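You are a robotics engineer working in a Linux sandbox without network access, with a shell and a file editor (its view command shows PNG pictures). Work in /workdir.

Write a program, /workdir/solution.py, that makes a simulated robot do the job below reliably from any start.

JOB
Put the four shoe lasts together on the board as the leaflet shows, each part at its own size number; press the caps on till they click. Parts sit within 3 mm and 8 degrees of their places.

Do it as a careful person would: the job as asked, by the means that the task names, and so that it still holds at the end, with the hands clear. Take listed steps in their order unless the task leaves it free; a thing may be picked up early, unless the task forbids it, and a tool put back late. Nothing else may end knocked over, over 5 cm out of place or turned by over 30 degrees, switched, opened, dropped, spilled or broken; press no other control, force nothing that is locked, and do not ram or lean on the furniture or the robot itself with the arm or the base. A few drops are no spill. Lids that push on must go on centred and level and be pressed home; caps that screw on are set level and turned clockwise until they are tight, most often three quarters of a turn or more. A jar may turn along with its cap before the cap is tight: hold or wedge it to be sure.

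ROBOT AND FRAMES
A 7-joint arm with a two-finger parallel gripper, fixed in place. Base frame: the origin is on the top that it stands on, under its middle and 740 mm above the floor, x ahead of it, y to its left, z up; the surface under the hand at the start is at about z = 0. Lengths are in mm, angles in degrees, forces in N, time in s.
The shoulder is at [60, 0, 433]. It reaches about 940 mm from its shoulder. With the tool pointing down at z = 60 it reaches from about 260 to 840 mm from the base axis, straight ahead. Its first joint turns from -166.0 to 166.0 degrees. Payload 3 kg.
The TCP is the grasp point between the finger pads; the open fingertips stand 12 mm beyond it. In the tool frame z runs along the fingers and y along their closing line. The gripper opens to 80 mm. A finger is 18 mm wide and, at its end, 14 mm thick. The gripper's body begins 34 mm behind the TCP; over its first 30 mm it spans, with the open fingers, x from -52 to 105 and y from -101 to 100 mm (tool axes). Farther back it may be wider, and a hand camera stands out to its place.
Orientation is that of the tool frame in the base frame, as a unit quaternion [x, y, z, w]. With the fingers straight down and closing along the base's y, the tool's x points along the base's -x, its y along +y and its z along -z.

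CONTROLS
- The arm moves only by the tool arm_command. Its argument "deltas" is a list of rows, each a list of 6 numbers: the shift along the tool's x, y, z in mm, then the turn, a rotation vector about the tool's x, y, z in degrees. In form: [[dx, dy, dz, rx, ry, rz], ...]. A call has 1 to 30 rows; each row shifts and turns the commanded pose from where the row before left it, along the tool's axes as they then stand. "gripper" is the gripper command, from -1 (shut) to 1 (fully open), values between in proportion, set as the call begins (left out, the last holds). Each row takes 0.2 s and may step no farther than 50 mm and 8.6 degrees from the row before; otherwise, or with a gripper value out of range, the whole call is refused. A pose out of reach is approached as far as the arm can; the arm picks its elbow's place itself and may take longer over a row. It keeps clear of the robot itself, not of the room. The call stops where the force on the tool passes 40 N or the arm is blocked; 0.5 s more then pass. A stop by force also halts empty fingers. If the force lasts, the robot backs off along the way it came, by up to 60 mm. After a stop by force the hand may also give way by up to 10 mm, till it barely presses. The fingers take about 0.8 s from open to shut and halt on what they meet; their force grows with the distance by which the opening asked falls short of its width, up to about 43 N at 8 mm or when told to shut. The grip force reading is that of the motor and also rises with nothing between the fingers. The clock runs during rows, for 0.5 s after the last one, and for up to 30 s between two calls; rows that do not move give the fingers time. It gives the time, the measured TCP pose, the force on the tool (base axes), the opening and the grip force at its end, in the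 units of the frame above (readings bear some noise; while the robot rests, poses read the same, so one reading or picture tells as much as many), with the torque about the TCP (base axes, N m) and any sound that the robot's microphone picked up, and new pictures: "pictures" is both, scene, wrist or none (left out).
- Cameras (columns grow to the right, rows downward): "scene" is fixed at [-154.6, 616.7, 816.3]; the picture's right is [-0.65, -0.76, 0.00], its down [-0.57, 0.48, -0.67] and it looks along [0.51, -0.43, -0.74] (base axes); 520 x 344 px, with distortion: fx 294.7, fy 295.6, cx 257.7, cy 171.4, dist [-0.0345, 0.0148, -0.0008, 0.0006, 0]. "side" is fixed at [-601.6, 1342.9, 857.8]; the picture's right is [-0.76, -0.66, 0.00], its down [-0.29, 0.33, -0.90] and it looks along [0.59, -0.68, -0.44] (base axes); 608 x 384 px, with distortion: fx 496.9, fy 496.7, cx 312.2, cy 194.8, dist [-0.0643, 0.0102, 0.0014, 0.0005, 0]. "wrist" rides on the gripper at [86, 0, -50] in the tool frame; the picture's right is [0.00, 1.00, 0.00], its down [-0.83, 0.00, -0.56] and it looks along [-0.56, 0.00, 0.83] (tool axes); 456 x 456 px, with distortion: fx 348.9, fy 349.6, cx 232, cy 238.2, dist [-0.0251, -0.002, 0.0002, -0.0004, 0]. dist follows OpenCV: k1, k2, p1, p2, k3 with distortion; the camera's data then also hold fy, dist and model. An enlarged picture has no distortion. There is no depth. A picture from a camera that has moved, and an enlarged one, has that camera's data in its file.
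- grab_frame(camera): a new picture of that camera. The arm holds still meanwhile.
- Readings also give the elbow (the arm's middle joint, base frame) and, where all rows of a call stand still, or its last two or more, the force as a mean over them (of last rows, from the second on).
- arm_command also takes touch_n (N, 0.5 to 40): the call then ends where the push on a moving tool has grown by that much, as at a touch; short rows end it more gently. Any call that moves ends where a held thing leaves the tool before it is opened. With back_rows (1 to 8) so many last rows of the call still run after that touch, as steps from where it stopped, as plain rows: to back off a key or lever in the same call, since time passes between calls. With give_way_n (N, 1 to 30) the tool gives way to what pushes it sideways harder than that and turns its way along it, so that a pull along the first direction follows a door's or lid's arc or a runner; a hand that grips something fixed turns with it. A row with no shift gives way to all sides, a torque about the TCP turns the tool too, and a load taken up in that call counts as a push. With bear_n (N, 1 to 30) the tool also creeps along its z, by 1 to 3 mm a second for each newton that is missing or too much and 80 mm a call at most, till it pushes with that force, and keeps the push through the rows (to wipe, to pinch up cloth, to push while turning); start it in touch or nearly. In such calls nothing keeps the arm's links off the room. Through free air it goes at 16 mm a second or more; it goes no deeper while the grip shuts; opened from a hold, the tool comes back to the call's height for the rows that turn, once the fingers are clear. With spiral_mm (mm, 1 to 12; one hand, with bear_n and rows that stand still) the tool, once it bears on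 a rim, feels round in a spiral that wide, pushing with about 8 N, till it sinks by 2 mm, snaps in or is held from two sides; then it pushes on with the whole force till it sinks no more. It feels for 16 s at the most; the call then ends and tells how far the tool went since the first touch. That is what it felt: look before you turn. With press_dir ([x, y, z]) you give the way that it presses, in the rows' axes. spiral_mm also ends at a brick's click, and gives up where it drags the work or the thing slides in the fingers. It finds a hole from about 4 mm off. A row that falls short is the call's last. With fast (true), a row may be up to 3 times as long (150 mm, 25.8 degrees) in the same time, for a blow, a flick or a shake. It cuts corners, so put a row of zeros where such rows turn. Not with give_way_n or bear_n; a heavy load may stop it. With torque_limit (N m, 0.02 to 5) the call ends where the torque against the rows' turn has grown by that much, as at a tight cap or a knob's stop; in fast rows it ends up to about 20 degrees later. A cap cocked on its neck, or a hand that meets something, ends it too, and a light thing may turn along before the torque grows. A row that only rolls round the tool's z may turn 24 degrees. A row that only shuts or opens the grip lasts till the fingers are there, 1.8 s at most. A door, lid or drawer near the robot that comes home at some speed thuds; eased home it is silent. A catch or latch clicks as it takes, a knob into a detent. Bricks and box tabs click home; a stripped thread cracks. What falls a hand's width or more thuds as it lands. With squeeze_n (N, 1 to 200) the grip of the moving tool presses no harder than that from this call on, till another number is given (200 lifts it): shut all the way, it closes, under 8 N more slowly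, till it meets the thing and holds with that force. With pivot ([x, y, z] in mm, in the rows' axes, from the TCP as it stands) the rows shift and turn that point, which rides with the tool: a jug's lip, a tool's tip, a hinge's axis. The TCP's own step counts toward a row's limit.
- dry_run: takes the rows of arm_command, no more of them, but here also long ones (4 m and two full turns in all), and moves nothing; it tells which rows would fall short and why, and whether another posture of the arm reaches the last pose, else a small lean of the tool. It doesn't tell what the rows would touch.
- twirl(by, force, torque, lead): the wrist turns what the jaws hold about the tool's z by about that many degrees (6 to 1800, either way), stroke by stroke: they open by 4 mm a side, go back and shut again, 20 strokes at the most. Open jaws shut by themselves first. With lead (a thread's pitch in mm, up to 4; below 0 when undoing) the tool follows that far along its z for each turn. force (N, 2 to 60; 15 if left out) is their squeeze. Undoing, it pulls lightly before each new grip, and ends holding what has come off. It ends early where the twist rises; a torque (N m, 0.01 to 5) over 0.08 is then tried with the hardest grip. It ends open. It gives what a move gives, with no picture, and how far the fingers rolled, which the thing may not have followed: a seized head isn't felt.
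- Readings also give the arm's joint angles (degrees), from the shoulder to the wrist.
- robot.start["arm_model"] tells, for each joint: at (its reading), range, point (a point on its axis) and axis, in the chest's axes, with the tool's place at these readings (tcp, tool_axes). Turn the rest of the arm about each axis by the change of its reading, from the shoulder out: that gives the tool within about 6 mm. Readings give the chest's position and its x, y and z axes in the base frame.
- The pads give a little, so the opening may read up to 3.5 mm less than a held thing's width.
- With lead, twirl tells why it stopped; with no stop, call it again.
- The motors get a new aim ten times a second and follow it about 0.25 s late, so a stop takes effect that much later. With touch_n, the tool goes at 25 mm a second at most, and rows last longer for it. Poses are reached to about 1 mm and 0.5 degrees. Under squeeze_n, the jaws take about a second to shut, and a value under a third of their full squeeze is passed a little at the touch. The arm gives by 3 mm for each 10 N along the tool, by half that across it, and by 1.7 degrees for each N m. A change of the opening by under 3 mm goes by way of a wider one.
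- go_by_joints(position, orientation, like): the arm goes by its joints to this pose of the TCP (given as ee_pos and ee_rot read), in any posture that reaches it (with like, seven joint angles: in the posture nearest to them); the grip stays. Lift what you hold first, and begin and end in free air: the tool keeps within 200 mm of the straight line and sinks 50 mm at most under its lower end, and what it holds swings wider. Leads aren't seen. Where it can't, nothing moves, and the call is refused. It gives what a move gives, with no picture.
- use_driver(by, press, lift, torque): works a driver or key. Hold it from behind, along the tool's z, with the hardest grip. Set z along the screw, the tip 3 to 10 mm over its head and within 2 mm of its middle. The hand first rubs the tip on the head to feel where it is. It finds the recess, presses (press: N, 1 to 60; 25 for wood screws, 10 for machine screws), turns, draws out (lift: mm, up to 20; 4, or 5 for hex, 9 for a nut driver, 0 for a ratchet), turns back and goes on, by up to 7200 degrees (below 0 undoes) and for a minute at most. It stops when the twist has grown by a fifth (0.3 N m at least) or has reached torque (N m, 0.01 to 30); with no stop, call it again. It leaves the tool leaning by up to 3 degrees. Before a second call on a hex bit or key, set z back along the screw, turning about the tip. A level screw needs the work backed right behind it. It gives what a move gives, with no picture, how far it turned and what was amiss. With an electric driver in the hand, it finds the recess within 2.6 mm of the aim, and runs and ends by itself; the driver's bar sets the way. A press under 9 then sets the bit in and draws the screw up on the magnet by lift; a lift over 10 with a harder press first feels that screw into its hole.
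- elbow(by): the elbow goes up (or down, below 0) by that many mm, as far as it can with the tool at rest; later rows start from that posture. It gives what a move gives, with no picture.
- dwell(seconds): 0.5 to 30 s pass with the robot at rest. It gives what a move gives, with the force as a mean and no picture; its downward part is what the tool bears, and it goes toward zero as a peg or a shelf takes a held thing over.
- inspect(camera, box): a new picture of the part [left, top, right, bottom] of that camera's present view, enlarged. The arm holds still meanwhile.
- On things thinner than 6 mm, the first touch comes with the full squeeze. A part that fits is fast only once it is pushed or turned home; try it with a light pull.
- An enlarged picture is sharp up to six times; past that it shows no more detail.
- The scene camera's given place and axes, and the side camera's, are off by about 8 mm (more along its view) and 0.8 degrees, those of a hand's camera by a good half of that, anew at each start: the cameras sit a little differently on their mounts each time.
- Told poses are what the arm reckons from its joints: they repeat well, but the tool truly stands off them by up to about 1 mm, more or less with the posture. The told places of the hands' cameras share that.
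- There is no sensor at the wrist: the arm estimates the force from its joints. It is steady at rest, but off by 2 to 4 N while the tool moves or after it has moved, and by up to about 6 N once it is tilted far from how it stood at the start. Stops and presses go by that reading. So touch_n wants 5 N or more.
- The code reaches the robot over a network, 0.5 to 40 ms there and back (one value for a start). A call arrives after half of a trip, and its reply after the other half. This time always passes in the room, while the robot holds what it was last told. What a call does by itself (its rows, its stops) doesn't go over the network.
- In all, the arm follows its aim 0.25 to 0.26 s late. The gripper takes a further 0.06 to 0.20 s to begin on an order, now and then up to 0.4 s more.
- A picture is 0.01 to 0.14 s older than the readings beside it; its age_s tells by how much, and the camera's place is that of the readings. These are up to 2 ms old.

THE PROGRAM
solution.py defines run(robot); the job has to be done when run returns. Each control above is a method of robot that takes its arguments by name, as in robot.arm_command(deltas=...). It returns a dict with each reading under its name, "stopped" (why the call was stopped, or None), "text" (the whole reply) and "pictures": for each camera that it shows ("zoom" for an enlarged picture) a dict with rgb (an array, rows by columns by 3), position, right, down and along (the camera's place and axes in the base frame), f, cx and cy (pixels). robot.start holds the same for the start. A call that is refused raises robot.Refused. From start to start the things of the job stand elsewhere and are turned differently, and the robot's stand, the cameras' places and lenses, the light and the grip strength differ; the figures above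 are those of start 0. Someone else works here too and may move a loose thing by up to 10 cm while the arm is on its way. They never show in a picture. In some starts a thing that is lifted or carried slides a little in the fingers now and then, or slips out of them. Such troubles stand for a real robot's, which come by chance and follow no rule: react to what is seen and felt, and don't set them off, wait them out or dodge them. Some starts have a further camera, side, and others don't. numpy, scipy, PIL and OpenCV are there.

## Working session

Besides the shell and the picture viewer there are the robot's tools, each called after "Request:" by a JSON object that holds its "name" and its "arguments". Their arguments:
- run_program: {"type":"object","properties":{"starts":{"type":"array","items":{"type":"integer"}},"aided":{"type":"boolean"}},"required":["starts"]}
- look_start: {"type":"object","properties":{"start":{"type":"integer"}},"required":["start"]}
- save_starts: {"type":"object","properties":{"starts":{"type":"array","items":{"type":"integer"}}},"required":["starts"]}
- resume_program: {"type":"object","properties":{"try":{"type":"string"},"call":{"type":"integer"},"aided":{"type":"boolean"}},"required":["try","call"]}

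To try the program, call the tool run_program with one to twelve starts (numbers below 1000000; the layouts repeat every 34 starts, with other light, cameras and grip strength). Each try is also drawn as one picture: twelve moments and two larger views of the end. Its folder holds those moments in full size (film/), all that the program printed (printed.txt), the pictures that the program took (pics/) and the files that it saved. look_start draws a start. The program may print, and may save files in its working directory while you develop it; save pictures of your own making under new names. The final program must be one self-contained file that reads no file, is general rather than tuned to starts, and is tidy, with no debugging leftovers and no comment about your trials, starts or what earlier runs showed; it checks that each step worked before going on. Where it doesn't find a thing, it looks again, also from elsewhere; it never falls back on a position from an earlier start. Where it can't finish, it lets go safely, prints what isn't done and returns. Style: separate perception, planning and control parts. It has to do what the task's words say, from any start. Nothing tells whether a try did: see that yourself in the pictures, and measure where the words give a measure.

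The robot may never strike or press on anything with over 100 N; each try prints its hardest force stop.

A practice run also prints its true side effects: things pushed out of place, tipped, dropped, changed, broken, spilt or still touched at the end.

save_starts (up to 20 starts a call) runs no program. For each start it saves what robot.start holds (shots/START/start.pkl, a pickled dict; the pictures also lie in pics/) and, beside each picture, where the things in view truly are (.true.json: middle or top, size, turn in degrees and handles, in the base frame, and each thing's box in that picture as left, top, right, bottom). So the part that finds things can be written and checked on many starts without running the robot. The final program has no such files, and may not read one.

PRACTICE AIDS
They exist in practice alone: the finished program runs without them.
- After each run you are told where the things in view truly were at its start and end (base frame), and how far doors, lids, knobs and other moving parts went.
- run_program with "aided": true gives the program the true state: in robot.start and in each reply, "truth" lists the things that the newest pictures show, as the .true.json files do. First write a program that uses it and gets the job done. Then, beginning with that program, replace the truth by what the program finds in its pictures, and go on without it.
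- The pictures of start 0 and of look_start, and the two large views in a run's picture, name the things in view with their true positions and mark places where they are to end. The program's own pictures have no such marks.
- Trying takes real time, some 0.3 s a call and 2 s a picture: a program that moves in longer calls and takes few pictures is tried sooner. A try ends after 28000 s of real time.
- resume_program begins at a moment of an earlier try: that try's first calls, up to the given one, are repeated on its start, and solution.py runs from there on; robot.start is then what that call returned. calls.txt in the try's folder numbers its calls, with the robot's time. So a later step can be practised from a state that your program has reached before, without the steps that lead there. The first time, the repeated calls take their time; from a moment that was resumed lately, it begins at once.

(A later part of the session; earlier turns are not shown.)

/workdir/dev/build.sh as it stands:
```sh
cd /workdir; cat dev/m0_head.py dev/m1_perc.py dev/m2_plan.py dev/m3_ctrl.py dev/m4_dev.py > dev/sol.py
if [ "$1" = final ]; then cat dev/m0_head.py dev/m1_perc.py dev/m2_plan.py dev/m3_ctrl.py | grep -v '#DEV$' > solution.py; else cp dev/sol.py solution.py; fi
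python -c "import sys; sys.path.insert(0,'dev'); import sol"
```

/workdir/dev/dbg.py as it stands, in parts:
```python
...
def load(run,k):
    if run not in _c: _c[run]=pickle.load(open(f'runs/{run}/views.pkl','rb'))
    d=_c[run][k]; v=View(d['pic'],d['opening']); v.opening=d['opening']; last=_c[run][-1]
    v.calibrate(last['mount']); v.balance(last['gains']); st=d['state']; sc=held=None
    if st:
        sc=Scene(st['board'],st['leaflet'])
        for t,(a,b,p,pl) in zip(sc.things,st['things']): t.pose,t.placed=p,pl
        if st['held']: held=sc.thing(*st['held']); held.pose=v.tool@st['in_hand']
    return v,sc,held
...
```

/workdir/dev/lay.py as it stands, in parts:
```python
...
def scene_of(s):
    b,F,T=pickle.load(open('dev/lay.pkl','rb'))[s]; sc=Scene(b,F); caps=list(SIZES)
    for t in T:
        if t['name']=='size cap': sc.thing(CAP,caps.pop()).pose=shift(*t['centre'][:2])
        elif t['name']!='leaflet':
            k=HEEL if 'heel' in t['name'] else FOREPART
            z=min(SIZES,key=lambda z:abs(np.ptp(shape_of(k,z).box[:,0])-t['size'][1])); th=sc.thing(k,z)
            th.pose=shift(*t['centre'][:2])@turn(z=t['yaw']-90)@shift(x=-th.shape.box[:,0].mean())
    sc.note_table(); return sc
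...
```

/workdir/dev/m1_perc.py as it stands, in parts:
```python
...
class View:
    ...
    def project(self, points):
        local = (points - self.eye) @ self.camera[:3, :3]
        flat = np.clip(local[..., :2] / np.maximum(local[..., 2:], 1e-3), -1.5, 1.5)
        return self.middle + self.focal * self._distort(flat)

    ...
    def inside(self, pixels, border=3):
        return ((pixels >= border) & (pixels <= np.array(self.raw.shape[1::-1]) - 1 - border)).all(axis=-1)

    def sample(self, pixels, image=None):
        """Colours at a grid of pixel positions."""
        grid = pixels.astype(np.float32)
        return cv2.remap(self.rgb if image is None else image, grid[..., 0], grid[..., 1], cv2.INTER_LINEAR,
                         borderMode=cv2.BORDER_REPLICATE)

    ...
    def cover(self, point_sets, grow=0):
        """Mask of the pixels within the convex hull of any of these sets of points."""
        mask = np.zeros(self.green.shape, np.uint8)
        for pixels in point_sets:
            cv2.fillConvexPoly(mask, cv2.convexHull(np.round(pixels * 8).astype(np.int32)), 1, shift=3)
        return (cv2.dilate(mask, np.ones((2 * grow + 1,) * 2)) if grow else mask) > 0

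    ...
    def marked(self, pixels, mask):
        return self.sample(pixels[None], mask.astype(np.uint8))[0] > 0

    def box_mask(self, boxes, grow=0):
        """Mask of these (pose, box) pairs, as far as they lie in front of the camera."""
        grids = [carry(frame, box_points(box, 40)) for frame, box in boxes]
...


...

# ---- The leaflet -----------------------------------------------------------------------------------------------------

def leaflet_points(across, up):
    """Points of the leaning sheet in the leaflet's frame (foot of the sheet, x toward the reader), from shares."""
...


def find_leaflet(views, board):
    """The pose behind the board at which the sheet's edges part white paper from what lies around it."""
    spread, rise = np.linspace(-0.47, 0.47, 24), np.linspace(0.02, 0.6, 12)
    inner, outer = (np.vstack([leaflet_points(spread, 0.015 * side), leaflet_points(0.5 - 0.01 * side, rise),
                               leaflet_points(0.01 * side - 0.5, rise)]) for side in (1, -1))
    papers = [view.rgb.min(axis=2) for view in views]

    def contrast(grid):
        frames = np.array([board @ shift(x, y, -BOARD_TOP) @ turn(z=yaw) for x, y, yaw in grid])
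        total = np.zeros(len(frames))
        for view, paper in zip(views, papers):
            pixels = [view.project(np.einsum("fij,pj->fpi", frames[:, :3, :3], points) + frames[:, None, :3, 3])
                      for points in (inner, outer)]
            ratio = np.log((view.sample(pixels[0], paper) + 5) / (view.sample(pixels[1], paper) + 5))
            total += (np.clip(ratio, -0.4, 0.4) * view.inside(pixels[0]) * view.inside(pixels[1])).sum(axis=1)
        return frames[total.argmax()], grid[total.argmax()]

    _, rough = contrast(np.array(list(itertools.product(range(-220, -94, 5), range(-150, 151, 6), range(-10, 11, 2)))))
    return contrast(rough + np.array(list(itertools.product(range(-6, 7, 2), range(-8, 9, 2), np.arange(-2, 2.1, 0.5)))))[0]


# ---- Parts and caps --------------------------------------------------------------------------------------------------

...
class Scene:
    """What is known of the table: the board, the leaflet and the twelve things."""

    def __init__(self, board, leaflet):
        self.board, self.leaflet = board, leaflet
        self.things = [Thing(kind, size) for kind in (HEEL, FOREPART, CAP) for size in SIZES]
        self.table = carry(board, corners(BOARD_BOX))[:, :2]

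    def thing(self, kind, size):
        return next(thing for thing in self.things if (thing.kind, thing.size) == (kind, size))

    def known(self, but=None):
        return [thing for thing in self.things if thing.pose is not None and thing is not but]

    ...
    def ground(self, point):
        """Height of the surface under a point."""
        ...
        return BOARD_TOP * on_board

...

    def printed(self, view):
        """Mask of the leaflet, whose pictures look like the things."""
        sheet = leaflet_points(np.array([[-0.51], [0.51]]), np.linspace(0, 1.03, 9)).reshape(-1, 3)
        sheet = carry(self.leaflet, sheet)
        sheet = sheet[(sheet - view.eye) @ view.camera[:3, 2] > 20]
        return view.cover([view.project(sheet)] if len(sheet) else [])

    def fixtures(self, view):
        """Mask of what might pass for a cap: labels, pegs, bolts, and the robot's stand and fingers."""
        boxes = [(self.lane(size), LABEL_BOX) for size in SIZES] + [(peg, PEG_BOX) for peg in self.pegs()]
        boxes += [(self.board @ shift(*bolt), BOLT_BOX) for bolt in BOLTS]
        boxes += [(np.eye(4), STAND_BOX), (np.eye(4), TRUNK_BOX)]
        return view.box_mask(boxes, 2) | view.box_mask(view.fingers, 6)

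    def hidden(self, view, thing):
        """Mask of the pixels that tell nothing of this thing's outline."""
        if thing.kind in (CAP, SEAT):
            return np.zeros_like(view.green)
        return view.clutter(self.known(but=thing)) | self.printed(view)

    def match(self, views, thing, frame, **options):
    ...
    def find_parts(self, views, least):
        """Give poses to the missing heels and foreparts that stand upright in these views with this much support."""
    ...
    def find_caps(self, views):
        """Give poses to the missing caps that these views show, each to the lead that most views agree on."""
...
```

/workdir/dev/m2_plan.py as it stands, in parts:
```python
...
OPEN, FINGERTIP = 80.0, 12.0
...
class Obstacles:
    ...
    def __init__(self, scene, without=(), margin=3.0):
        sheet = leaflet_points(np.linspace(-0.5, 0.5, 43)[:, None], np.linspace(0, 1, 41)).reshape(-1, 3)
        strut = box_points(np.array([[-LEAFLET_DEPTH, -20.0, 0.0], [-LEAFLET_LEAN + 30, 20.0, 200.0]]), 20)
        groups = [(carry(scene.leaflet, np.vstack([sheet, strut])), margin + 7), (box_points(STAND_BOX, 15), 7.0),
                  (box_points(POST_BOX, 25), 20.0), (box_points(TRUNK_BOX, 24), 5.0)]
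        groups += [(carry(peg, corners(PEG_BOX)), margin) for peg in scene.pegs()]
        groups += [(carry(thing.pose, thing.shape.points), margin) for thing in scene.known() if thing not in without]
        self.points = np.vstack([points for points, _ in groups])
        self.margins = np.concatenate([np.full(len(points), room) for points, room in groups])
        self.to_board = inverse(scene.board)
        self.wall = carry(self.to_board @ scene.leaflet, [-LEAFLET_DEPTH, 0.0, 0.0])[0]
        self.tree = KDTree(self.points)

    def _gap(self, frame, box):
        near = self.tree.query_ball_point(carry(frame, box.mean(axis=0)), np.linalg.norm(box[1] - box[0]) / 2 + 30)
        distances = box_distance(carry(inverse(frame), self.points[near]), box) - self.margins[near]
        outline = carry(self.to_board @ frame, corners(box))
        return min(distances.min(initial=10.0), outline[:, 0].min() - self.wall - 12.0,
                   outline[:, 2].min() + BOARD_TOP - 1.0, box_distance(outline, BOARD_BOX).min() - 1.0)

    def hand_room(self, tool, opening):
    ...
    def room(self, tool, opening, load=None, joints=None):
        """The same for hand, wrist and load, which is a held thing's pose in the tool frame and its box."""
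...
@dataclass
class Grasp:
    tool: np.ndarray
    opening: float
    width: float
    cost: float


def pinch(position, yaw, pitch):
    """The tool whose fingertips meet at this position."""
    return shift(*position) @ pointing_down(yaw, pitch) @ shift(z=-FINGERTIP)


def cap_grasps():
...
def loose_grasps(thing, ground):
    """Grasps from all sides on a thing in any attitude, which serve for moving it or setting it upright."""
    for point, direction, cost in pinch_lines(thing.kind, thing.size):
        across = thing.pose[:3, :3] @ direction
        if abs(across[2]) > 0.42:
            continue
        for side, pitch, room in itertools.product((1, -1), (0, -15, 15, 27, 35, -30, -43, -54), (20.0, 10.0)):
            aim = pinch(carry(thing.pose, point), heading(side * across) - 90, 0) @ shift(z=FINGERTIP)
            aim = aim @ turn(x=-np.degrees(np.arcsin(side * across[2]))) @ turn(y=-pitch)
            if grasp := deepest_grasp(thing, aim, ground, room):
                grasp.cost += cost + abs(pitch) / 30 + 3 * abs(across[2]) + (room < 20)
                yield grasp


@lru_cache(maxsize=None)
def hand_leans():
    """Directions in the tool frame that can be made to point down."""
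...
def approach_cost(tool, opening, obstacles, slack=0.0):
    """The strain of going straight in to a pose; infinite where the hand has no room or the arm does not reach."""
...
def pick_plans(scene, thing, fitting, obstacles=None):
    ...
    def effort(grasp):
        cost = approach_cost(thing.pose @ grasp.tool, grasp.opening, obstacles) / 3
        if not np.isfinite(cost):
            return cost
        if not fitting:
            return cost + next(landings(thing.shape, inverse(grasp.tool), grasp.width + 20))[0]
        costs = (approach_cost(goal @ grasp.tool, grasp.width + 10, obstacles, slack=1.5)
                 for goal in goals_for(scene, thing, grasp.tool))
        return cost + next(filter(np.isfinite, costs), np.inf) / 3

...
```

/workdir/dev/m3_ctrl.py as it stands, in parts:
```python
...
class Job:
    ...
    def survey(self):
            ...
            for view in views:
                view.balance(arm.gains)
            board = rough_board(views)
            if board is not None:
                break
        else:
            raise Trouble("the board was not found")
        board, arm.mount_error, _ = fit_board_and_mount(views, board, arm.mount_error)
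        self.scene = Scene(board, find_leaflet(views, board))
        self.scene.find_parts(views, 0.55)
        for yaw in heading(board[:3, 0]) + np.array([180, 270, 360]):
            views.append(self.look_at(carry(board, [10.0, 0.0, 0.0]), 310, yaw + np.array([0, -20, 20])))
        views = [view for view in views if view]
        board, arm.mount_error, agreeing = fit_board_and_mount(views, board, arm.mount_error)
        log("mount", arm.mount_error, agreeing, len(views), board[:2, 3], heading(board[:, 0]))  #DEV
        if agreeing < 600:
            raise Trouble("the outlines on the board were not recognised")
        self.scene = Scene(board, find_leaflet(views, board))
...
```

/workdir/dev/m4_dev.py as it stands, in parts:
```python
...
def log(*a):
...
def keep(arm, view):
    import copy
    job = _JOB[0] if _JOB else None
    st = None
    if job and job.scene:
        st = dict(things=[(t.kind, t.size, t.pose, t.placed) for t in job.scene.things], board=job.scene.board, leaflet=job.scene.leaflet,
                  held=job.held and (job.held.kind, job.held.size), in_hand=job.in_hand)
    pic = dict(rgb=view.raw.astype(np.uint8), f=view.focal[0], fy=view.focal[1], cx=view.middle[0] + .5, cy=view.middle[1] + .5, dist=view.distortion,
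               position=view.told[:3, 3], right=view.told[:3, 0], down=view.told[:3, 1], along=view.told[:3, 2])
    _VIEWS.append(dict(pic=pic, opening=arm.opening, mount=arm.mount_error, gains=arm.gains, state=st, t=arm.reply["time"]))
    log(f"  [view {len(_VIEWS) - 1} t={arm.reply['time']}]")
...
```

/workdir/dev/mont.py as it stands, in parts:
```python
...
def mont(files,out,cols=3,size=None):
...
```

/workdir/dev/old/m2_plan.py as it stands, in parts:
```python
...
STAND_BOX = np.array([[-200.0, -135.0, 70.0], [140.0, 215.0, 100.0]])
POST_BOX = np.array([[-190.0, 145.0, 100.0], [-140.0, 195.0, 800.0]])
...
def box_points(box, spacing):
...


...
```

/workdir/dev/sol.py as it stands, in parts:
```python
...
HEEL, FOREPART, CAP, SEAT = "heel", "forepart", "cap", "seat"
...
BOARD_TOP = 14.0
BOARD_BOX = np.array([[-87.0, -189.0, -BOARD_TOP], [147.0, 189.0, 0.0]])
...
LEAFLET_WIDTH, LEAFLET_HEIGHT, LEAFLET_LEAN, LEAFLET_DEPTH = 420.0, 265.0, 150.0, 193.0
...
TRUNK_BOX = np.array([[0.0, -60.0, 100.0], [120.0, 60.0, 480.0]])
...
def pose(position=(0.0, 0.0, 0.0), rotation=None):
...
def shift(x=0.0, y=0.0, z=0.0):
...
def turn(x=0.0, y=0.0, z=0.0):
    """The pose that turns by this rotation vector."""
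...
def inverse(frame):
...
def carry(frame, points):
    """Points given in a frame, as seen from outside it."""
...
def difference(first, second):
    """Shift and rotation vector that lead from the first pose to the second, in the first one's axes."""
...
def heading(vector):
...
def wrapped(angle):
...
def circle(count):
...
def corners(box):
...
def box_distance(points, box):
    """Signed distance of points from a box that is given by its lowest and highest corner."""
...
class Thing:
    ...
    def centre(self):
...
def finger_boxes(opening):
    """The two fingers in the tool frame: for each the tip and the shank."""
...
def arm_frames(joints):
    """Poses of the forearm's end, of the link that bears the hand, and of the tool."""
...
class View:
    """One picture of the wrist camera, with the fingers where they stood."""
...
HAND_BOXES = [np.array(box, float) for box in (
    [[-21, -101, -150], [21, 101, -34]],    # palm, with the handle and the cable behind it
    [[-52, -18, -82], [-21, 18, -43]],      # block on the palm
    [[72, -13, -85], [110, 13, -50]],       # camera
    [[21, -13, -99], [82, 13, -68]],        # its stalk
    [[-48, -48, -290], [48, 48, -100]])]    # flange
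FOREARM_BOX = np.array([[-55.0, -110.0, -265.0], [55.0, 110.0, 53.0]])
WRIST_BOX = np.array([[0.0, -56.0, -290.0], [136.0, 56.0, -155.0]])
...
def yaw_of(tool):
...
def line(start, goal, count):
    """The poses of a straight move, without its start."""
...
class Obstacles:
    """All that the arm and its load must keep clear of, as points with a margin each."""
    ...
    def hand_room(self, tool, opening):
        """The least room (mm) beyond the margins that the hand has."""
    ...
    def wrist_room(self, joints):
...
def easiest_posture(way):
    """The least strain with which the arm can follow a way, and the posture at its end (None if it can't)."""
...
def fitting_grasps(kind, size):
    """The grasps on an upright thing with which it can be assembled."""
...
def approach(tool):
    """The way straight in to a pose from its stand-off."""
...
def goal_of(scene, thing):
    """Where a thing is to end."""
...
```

View /workdir/pics/a.png

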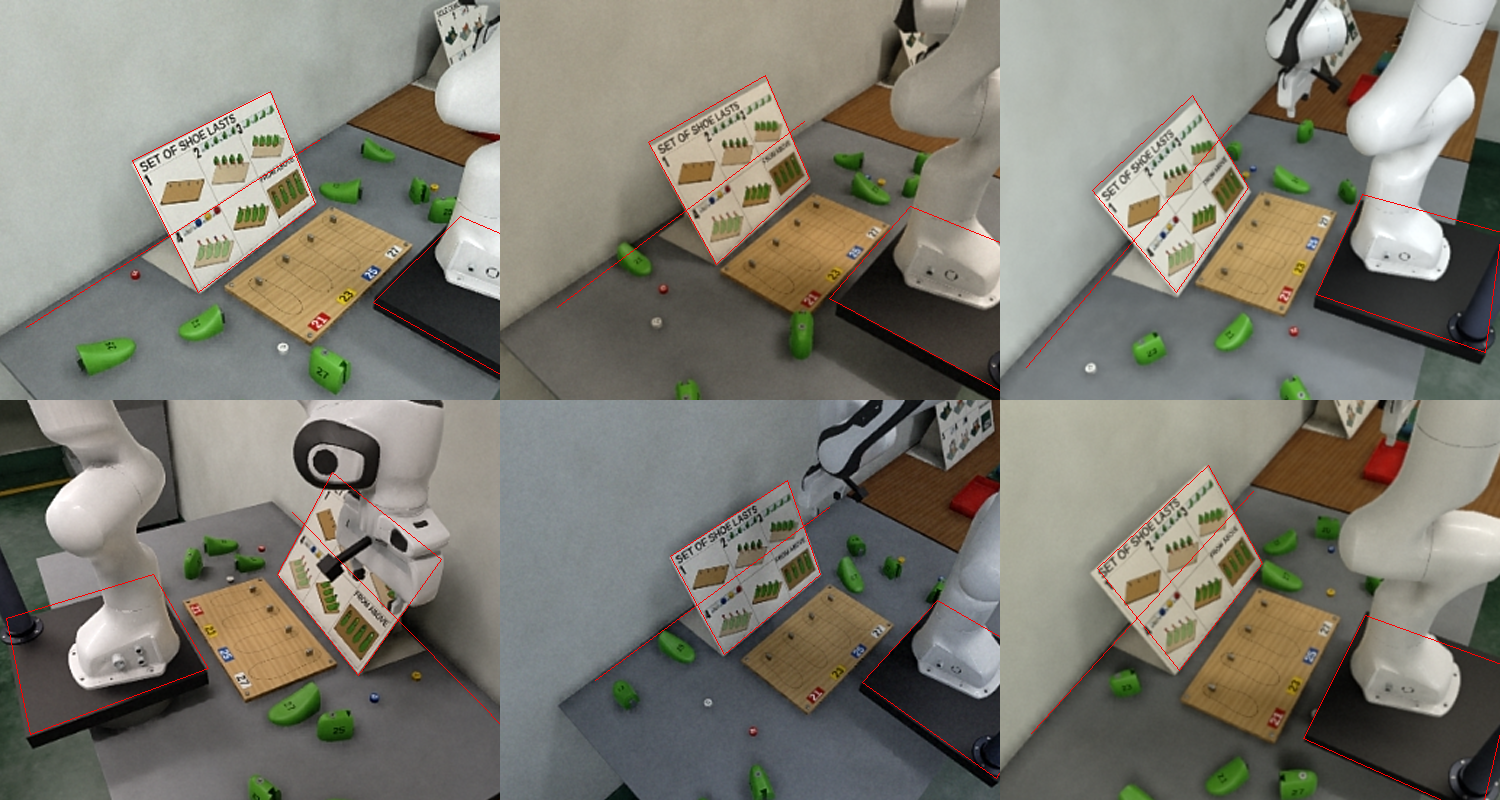

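```bash
cd /workdir; python - <<'E'
p='dev/m1_perc.py'; s=open(p).read()
a=s.index('def find_leaflet('); b=s.index('# ---- Parts and caps')
s=s[:a]+'''def best_edge(views, frames, inner, outer, contrast, hidden=None):
    """The frame in which the colours at the inner and at the outer points have the most contrast."""
    frames, total = np.array(frames), np.zeros(len(frames))
    for view in views:
        pixels = [view.project(np.einsum("fij,pj->fpi", frames[:, :3, :3], points) + frames[:, None, :3, 3])
                  for points in (inner, outer)]
        seen = view.inside(pixels[0]) & view.inside(pixels[1])
        if hidden:
            mask = hidden(view).astype(np.uint8)
            seen &= view.sample(pixels[0], mask) + view.sample(pixels[1], mask) == 0
        total += (contrast(view.sample(pixels[0]) + 5, view.sample(pixels[1]) + 5) * seen).sum(axis=1)
    return frames[total.argmax()]


def frames_near(frame, *ranges):
    return [frame @ shift(x, y) @ turn(z=yaw) for x, y, yaw in itertools.product(*ranges)]


def find_leaflet(views, board):
    """The pose behind the board at which the sheet's edges part white paper from what lies around it."""
    spread, rise = np.linspace(-0.47, 0.47, 24), np.linspace(0.02, 0.6, 12)
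    inner, outer = (np.vstack([leaflet_points(spread, 0.015 * side), leaflet_points(0.5 - 0.01 * side, rise),
                               leaflet_points(0.01 * side - 0.5, rise)]) for side in (1, -1))
    frame = board @ shift(z=-BOARD_TOP)
    for ranges in ((range(-220, -94, 5), range(-150, 151, 6), range(-10, 11, 2)),
                   (range(-6, 7, 2), range(-8, 9, 2), np.arange(-2, 2.1, 0.5))):
        frame = best_edge(views, frames_near(frame, *ranges), inner, outer,
                          lambda paper, ground: np.clip(np.log(paper.min(axis=-1) / ground.min(axis=-1)), -0.4, 0.4))
    return frame


def leaflet_mask(view, leaflet):
    sheet = carry(leaflet, leaflet_points(np.array([[-0.51], [0.51]]), np.linspace(0, 1.03, 9)).reshape(-1, 3))
    sheet = sheet[(sheet - view.eye) @ view.camera[:3, 2] > 20]
    return view.cover([view.project(sheet)] if len(sheet) else [])


def find_wall(views, leaflet):
    """The line behind the leaflet at which the table ends, as a pose with its x toward the room."""
    beside = np.outer(np.r_[-560:-229:15, 230:561:15], [0, 1, 0])
    frames = frames_near(leaflet, np.arange(-LEAFLET_DEPTH - 120, -LEAFLET_DEPTH + 8, 2), [0], np.arange(-7, 7.1, 0.5))
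    return best_edge(views, frames, beside + [3, 0, 0], beside - [3, 0, 0],
                     lambda table, wall: np.minimum(np.abs(np.log(table / wall)).max(axis=-1), 0.4),
                     lambda view: leaflet_mask(view, leaflet) | view.box_mask(view.fingers, 6) | view.green)


'''+s[b:]
s=s.replace("# ---- The leaflet ---------------------","# ---- The leaflet and the wall --------")
a=s.index('    def printed(self, view):'); b=s.index('    def fixtures(')
s=s[:a]+s[b:]
s=s.replace("self.printed(view)","leaflet_mask(view, self.leaflet)")
s=s.replace('''def leaflet_mask(view, leaflet):
''','''def leaflet_mask(view, leaflet):
    """Mask of the sheet, whose pictures look like the things."""
''')
s=s.replace('''    """What is known of the table: the board, the leaflet and the twelve things."""

    def __init__(self, board, leaflet):
        self.board, self.leaflet = board, leaflet
''','''    """What is known of the table: the board, the leaflet, the wall and the twelve things."""

    def __init__(self, board, leaflet, wall):
        self.board, self.leaflet, self.wall = board, leaflet, wall
''')
open(p,'w').write(s)

p='dev/m2_plan.py'; s=open(p).read()
s=s.replace('''        self.to_board = inverse(scene.board)
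        self.wall = carry(self.to_board @ scene.leaflet, [-LEAFLET_DEPTH, 0.0, 0.0])[0]
''','''        self.to_board, self.to_wall, self.wall_margin = inverse(scene.board), inverse(scene.wall), margin + 3
''')
s=s.replace('''        outline = carry(self.to_board @ frame, corners(box))
        return min(distances.min(initial=10.0), outline[:, 0].min() - self.wall - 12.0,
                   outline[:, 2].min() + BOARD_TOP - 1.0, box_distance(outline, BOARD_BOX).min() - 1.0)
''','''        outline = carry(frame, corners(box))
        return min(distances.min(initial=10.0), carry(self.to_wall, outline)[:, 0].min() - self.wall_margin,
                   outline[:, 2].min() - 1.0, box_distance(carry(self.to_board, outline), BOARD_BOX).min() - 1.0)
''')
s=s.replace('''                grasp.cost += cost + abs(pitch) / 30 + 3 * abs(across[2]) + (room < 20)
                yield grasp
''','''                grasp.cost += cost + abs(pitch) / 30 + 3 * abs(across[2]) + (room < 20)
                yield grasp
                spare = (OPEN - grasp.opening) / 2
                for aside in (-spare, spare) if room < 20 and spare > 4 else ():
                    yield Grasp(grasp.tool, OPEN, grasp.width, grasp.cost + 2, aside)
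''')
s=s.replace('''class Grasp:
    tool: np.ndarray
    opening: float
    width: float
    cost: float
''','''class Grasp:
    """With aside, the hand comes down off centre along its closing line and the near finger draws the thing in."""
    tool: np.ndarray
    opening: float
    width: float
    cost: float
    aside: float = 0.0

    def at(self, frame):
        """The tool pose for taking a thing that has this pose."""
        return frame @ self.tool @ shift(y=self.aside)
''')
s=s.replace("cost = approach_cost(thing.pose @ grasp.tool, grasp.opening, obstacles) / 3","cost = approach_cost(grasp.at(thing.pose), grasp.opening, obstacles) / 3")
open(p,'w').write(s)
p='dev/m3_ctrl.py'; s=open(p).read()
s=s.replace('''        self.scene = Scene(board, find_leaflet(views, board))
''','''        leaflet = find_leaflet(views, board)
        self.scene = Scene(board, leaflet, find_wall(views, leaflet))
''')
open(p,'w').write(s)
p='dev/m4_dev.py'; s=open(p).read()
s=s.replace("leaflet=job.scene.leaflet,","leaflet=job.scene.leaflet, wall=job.scene.wall, table=job.scene.table,")
open(p,'w').write(s)
p='dev/dbg.py'; s=open(p).read()
s=s.replace("Scene(st['board'],st['leaflet'])","Scene(st['board'],st['leaflet'],st.get('wall',st['leaflet']@shift(x=-193)))")
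open(p,'w').write(s)
E
sed -i 's/sc=Scene(b,F);/sc=Scene(b,F,F@shift(x={13:-235}.get(s,-193)));/' dev/lay.py; sh dev/build.sh
cat > dev/q8.py <<'E'
import sys,glob; sys.path.insert(0,'dev')
from q1 import *
ims=[]
for run in ['014_start0','016_start1','014_start2','016_start3','016_start4','014_start6','014_start9','016_start12','014_start18','016_start20','016_start27']:
    V=[load(run,k)[0] for k in range(10)]; sc=load(run,10)[1]; t=time.time()
    lf=find_leaflet(V,sc.board); w=find_wall(V,lf); w7=find_wall(V[:7],lf); t1=time.time()
    s2=Scene(sc.board,lf,w); s2.find_parts(V,.55); s2.find_caps(V)
    err=[np.abs(difference(a.pose,b.pose)).max() if a.pose is not None and b.pose is not None else -1 for a,b in zip(sc.things,s2.things)]
    sup=[s2.match(V,t,t.pose).support for t in s2.known()]
    print(run,difference(sc.leaflet,lf)[[0,1,5]],'wall',difference(lf,w)[[0,5]],difference(lf,w7)[[0,5]],'%.1f'%heading(w[:,0]),'err %.1f'%max(err),len(s2.known()),'minsup %.2f %.2f'%(min(sup[:8]),min(sup[8:])),'%.1f %.1f'%(t1-t,time.time()-t1))
    P=carry(w,np.outer(np.linspace(-600,600,40),[0,1,0]))
    v=max(V,key=lambda v:(v.inside(v.project(P))&~v.marked(v.project(P),leaflet_mask(v,lf))).sum())
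    im=v.rgb.clip(0,255).astype(np.uint8)[...,::-1].copy()
    for p in v.project(P): cv2.circle(im,tuple(np.round(p).astype(int)),1,(0,0,255),-1)
    ims.append(cv2.resize(im,(360,360)))
mont(ims,'pics/a.png',4)
E
python dev/q8.py
```

```text
014_start0 [0. 0. 0.] wall [-205.    -0.5] [-205.    -0.5] -179.9 err 0.0 12 minsup 0.91 0.56 4.7 3.1
016_start1 [-0.  0.  0.] wall [-199.    0.] [-199.    0.] -180.0 err 0.0 12 minsup 0.90 0.57 4.5 2.9
014_start2 [0. 0. 0.] wall [-221.    -0.5] [-221.    -0.5] -135.1 err 0.0 12 minsup 0.78 0.49 4.9 2.6
016_start3 [ 0.  0. -0.] wall [-209.    -1.5] [-209.    -1.5] -180.0 err 0.0 12 minsup 0.87 0.58 4.8 2.9
016_start4 [0. 0. 0.] wall [-209.     0.5] [-209.     0.5] -179.5 err 0.0 12 minsup 0.92 0.59 4.7 2.8
014_start6 [-0.14 -0.    0.  ] wall [-207.     3.5] [-207.     3.5] 179.9 err 0.0 12 minsup 0.90 0.59 4.7 3.1
014_start9 [-0.07  0.07 -0.  ] wall [-197.   -1.] [-197.   -1.] -134.6 err 0.0 12 minsup 0.88 0.58 4.6 2.8
016_start12 [0. 0. 0.] wall [-195.    0.] [-195.    0.] -179.5 err 0.0 12 minsup 0.81 0.70 4.5 2.9
014_start18 [0. 0. 0.] wall [-221.    -0.5] [-221.    -0.5] -179.5 err 0.0 11 minsup 0.91 0.62 4.7 3.1
016_start20 [ 0. -0.  0.] wall [-207.    0.] [-207.    0.] 179.9 err 0.0 12 minsup 0.92 0.52 4.7 2.9
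016_start27 [0. 0. 0.] wall [-207.    -0.5] [-207.    -0.5] 180.0 err 0.0 12 minsup 0.92 0.60 4.6 2.9
```

View /workdir/pics/a.png

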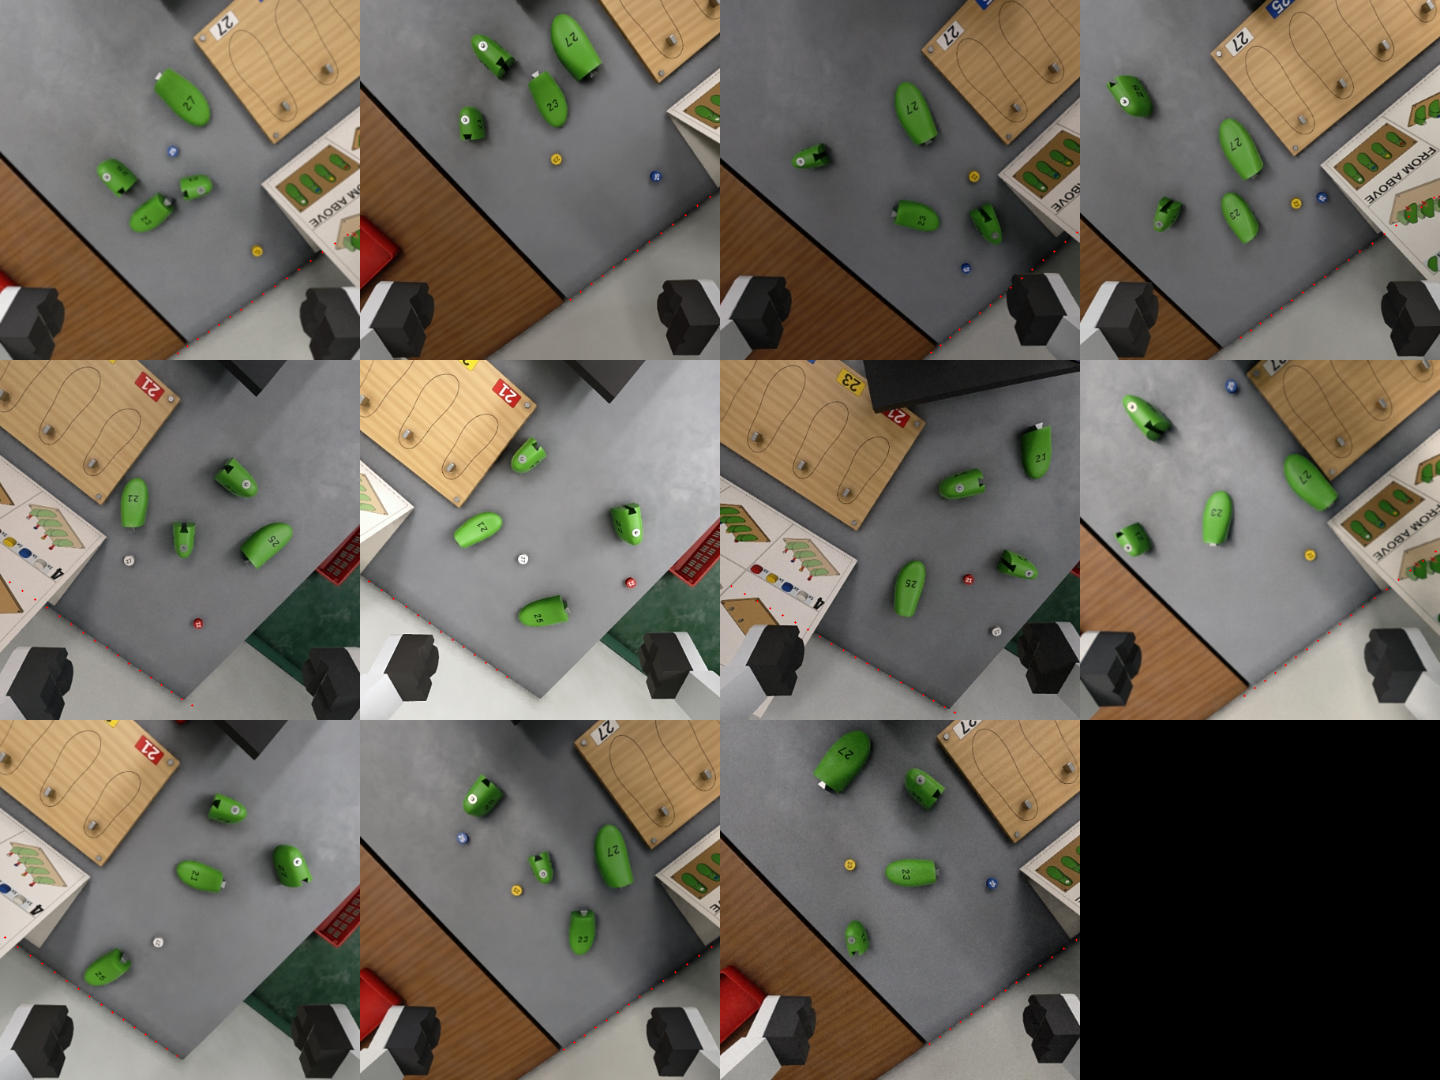

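```bash
cd /workdir; python - <<'E'
p='dev/m2_plan.py'; s=open(p).read()
s=s.replace('''        groups = [(carry(scene.leaflet, np.vstack([sheet, strut])), margin + 7), (box_points(STAND_BOX, 15), 7.0),
                  (box_points(POST_BOX, 25), 20.0), (box_points(TRUNK_BOX, 24), 5.0)]
''','''        foot = box_points(np.array([[-LEAFLET_DEPTH, -LEAFLET_WIDTH / 2, 0.0], [0.0, LEAFLET_WIDTH / 2, 0.0]]), 15)
        groups = [(carry(scene.leaflet, np.vstack([sheet, strut, foot])), margin + 5), (box_points(STAND_BOX, 15), 7.0),
                  (box_points(POST_BOX, 25), 20.0), (box_points(TRUNK_BOX, 24), 5.0)]
''')
open(p,'w').write(s)
E
sed -i 's/get(s,-193)/get(s,-200)/' dev/lay.py; sh dev/build.sh; python dev/p7.py $(seq 0 16) > /tmp/a.txt & python dev/p7.py $(seq 17 33) > /tmp/b.txt; wait; cat /tmp/a.txt /tmp/b.txt
```

```text
2 ['heel 25 [587. 173.] MOVE 2.4'] 1.3
4 ['forepart 27 [ 383. -330.] MOVE 5.0'] 2.1
5 ['cap 27 [627. 418.] NONE []'] 2.2
7 ['forepart 27 [ 398. -214.] MOVE 5.6', 'cap 21 [159. 117.] NONE []'] 4.1
9 ['forepart 21 [-122.  327.] MOVE 1.6'] 2.5
10 ['forepart 27 [ 374. -112.] MOVE 10.9'] 1.9
11 ['forepart 25 [ 664. -103.] MOVE 4.5'] 2.1
12 ['forepart 27 [ 366. -142.] MOVE 5.0', 'cap 23 [ 159. -143.] MOVE 3.0'] 2.9
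13 ['heel 27 [187. 268.] MOVE 2.7', 'forepart 21 [615. 321.] MOVE 6.6'] 3.1
15 ['forepart 27 [ 400. -222.] MOVE 5.6', 'cap 27 [155. 224.] MOVE 5.5'] 3.0
18 ['heel 23 [220. 237.] MOVE 2.1', 'cap 27 [156.  74.] NONE []'] 2.5
20 ['forepart 25 [593. 411.] NONE []'] 4.0
22 ['forepart 23 [ 622. -322.] NONE []'] 6.0
28 ['heel 23 [-44. 275.] MOVE 2.8'] 2.3
29 ['cap 25 [ 588. -272.] NONE []'] 2.4
30 ['heel 23 [-85. 304.] MOVE 1.9'] 2.7
32 ['heel 21 [ 591. -356.] MOVE 4.8'] 2.0
33 ['forepart 27 [ 414. -163.] MOVE 5.5'] 2.0
```

```bash
cd /workdir; cat > dev/p8.py <<'E'
import sys,collections; sys.path.insert(0,'dev')
from lay import *
NAMES=['tip','shank','tip','shank','palm','block','camera','stalk','flange']
def blame(sc,ob,frame,box):
    d=box_distance(carry(inverse(frame),ob.points),box)-ob.margins; o=carry(frame,corners(box)); p=ob.points[d.argmin()]
    return min((d.min(),'pt leaf%s z%d'%(carry(inverse(sc.leaflet),p)[:2].round(),p[2]) if abs(carry(inverse(sc.leaflet),p)[1])<212 and carry(inverse(sc.leaflet),p)[0]<1 else 'pt %s'%p.round()),(carry(ob.to_wall,o)[:,0].min()-ob.wall_margin,'wall'),(o[:,2].min()-1,'table'),(box_distance(carry(ob.to_board,o),BOARD_BOX).min()-1,'board'))
CASES=((5,(627,418)),(7,(159,117)),(18,(156,74)),(20,(593,411)),(22,(622,-322)),(29,(588,-272)),(4,(383,-330)),(12,(366,-142)))
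for s,xy in CASES:
    if len(sys.argv)>1 and str(s) not in sys.argv[1:]: continue
    sc=scene_of(s); th=min(sc.known(),key=lambda t:np.linalg.norm(t.centre[:2]-xy))
    for o in sc.known(but=th):
        if (HEEL,FOREPART,CAP).index(o.kind)<(HEEL,FOREPART,CAP).index(th.kind) or o.kind==th.kind: o.pose=goal_of(sc,o)
    ob=Obstacles(sc,without=[th]); R=[]
    for g in (loose_grasps(th,0) if s not in (4,12) else fitting_grasps(th.kind,th.size)):
        tool=g.at(th.pose); way=approach(tool)
        hr=min(ob.hand_room(w,g.opening) for w in way)
        c,j=easiest_posture(way[::2]) if hr>-25 else (np.inf,None)
        R.append((min(hr,ob.wrist_room(j) if j is not None else -99),hr,g,j))
    print(s,th,'leaf',carry(inverse(sc.leaflet),th.centre)[:2].round(),'hd %.0f'%heading((inverse(sc.leaflet)@th.pose)[:,0]),len(R),'best hand %.1f'%max(r[1] for r in R))
    for r,hr,g,j in sorted(R,key=lambda r:-r[0])[:1]+sorted(R,key=lambda r:-r[1])[:1]:
        tool=g.at(th.pose)
        b=min((blame(sc,ob,w,box),n,k) for k,w in enumerate(approach(tool)) for box,n in zip(finger_boxes(g.opening)+HAND_BOXES,NAMES))
        w=min((blame(sc,ob,f,box),n) for f,box,n in zip(arm_frames(j),(FOREARM_BOX,WRIST_BOX),('forearm','wrist'))) if j is not None else ((0,'unreach'),'')
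        print('    yaw %.0f up %.0f roll %.0f aside %.0f | %.1f %s %s k%d | %.1f %s %s'%(wrapped(yaw_of(tool)-heading(sc.leaflet[:,0])),np.degrees(np.arcsin(tool[2,0])),np.degrees(np.arcsin(tool[2,1])),g.aside,*b[0],b[1],b[2],*w[0],w[1]))
E
python dev/p8.py
```

```text
5 cap 27 leaf [-148. -279.] hd 179 864 best hand -0.2
    yaw -31 up 43 roll 0 aside 0 | -0.2 pt leaf[ -52. -210.] z92 palm k2 | 18.2 pt leaf[ -98. -210.] z172 forearm
    yaw -31 up 43 roll 0 aside 0 | -0.2 pt leaf[ -52. -210.] z92 palm k2 | 18.2 pt leaf[ -98. -210.] z172 forearm
7 cap 21 leaf [ 336. -180.] hd -179 864 best hand -2.3
    yaw 161 up 43 roll 0 aside 25 | -2.3 board block k4 | 17.1 pt [120.  12. 195.] forearm
    yaw 161 up 43 roll 0 aside 25 | -2.3 board block k4 | 17.1 pt [120.  12. 195.] forearm
18 cap 27 leaf [ 321. -176.] hd 179 864 best hand -1.4
    yaw 159 up 43 roll 0 aside 25 | -1.4 pt [140.  98. 100.] camera k4 | 13.1 pt [120. -36. 195.] forearm
    yaw 159 up 43 roll 0 aside 25 | -1.4 pt [140.  98. 100.] camera k4 | 13.1 pt [120. -36. 195.] forearm
20 forepart 25 leaf [ -99. -281.] hd 16 1048 best hand 3.5
    yaw -164 up -33 roll -20 aside 8 | -5.4 pt leaf[ -71. -210.] z125 palm k2 | 16.1 pt leaf[-116. -210.] z205 forearm
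    yaw -164 up -0 roll -10 aside 0 | 3.5 pt leaf[-128. -210.] z225 palm k1 | -33.7 pt leaf[-120. -200.] z212 forearm
22 forepart 23 leaf [-137.  384.] hd 110 1234 best hand 6.1
    yaw -70 up 28 roll -20 aside 0 | -0.1 wall palm k4 | 46.3 wall forearm
    yaw 145 up -15 roll 0 aside 0 | 6.1 wall palm k4 | -6.1 pt leaf[-86. 210.] z152 forearm
29 cap 25 leaf [-137.  252.] hd -177 864 best hand -4.7
    yaw 33 up 43 roll 0 aside 25 | -4.7 wall palm k4 | 9.7 pt leaf[-109.  210.] z192 forearm
    yaw 33 up 43 roll 0 aside 25 | -4.7 wall palm k4 | 9.7 pt leaf[-109.  210.] z192 forearm
4 forepart 27 leaf [ 98. 256.] hd -14 16 best hand 4.6
    yaw -14 up -15 roll 0 aside 0 | 4.6 board tip k4 | 71.6 pt leaf[-94. 180.] z165 forearm
    yaw -14 up -15 roll 0 aside 0 | 4.6 board tip k4 | 71.6 pt leaf[-94. 180.] z165 forearm
12 forepart 27 leaf [ 91. 189.] hd 5 16 best hand -9.0
    yaw 5 up -0 roll 0 aside 0 | -9.0 pt [373. -65.  75.] palm k4 | 89.7 pt [362. -78.  83.] forearm
    yaw 5 up -0 roll 0 aside 0 | -9.0 pt [373. -65.  75.] palm k4 | 89.7 pt [362. -78.  83.] forearm
```

```bash
cd /workdir; cat > dev/q9.py <<'E'
import sys; sys.path.insert(0,'dev')
from lay import *
ims=[]
E12=[(a,b) for a in range(8) for b in range(a) if bin(a^b).count('1')==1]
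for s,c in ((29,'scene'),(20,'scene'),(0,'side'),(0,'scene'),(2,'scene'),(9,'scene')):
    st=pickle.load(open(f'shots/{s}/start.pkl','rb')); v=View(st['pictures'][c],80.); j=np.array(st['joint angles'])
    f,w,t=arm_frames(j); mid=v.project(w[:3,3]+[0,0,170]); sc=np.linalg.norm(w[:3,3]+[0,0,170]-v.eye)/v.focal[0]*.9
    M=np.array([[sc,0,250-sc*mid[0]],[0,sc,250-sc*mid[1]]]); im=cv2.warpAffine(v.raw.astype(np.uint8)[...,::-1].copy(),M,(500,500),flags=cv2.INTER_CUBIC)
    for F,B,col in [(f,FOREARM_BOX,(0,0,255)),(w,WRIST_BOX,(255,0,0))]+[(t,b,(0,200,0)) for b in HAND_BOXES]:
        P=(v.project(carry(F,corners(B)))-mid)*sc+250
        for a,b in E12: cv2.line(im,tuple(P[a].astype(int)),tuple(P[b].astype(int)),col,1)
    P=(v.project(carry(f,[[0,0,0],[0,110,0]]))-mid)*sc+250; cv2.arrowedLine(im,tuple(P[0].astype(int)),tuple(P[1].astype(int)),(0,255,255),2)
    ims.append(im)
mont(ims,'pics/a.png',3)
E
python dev/q9.py
```

```text
(no output)
```

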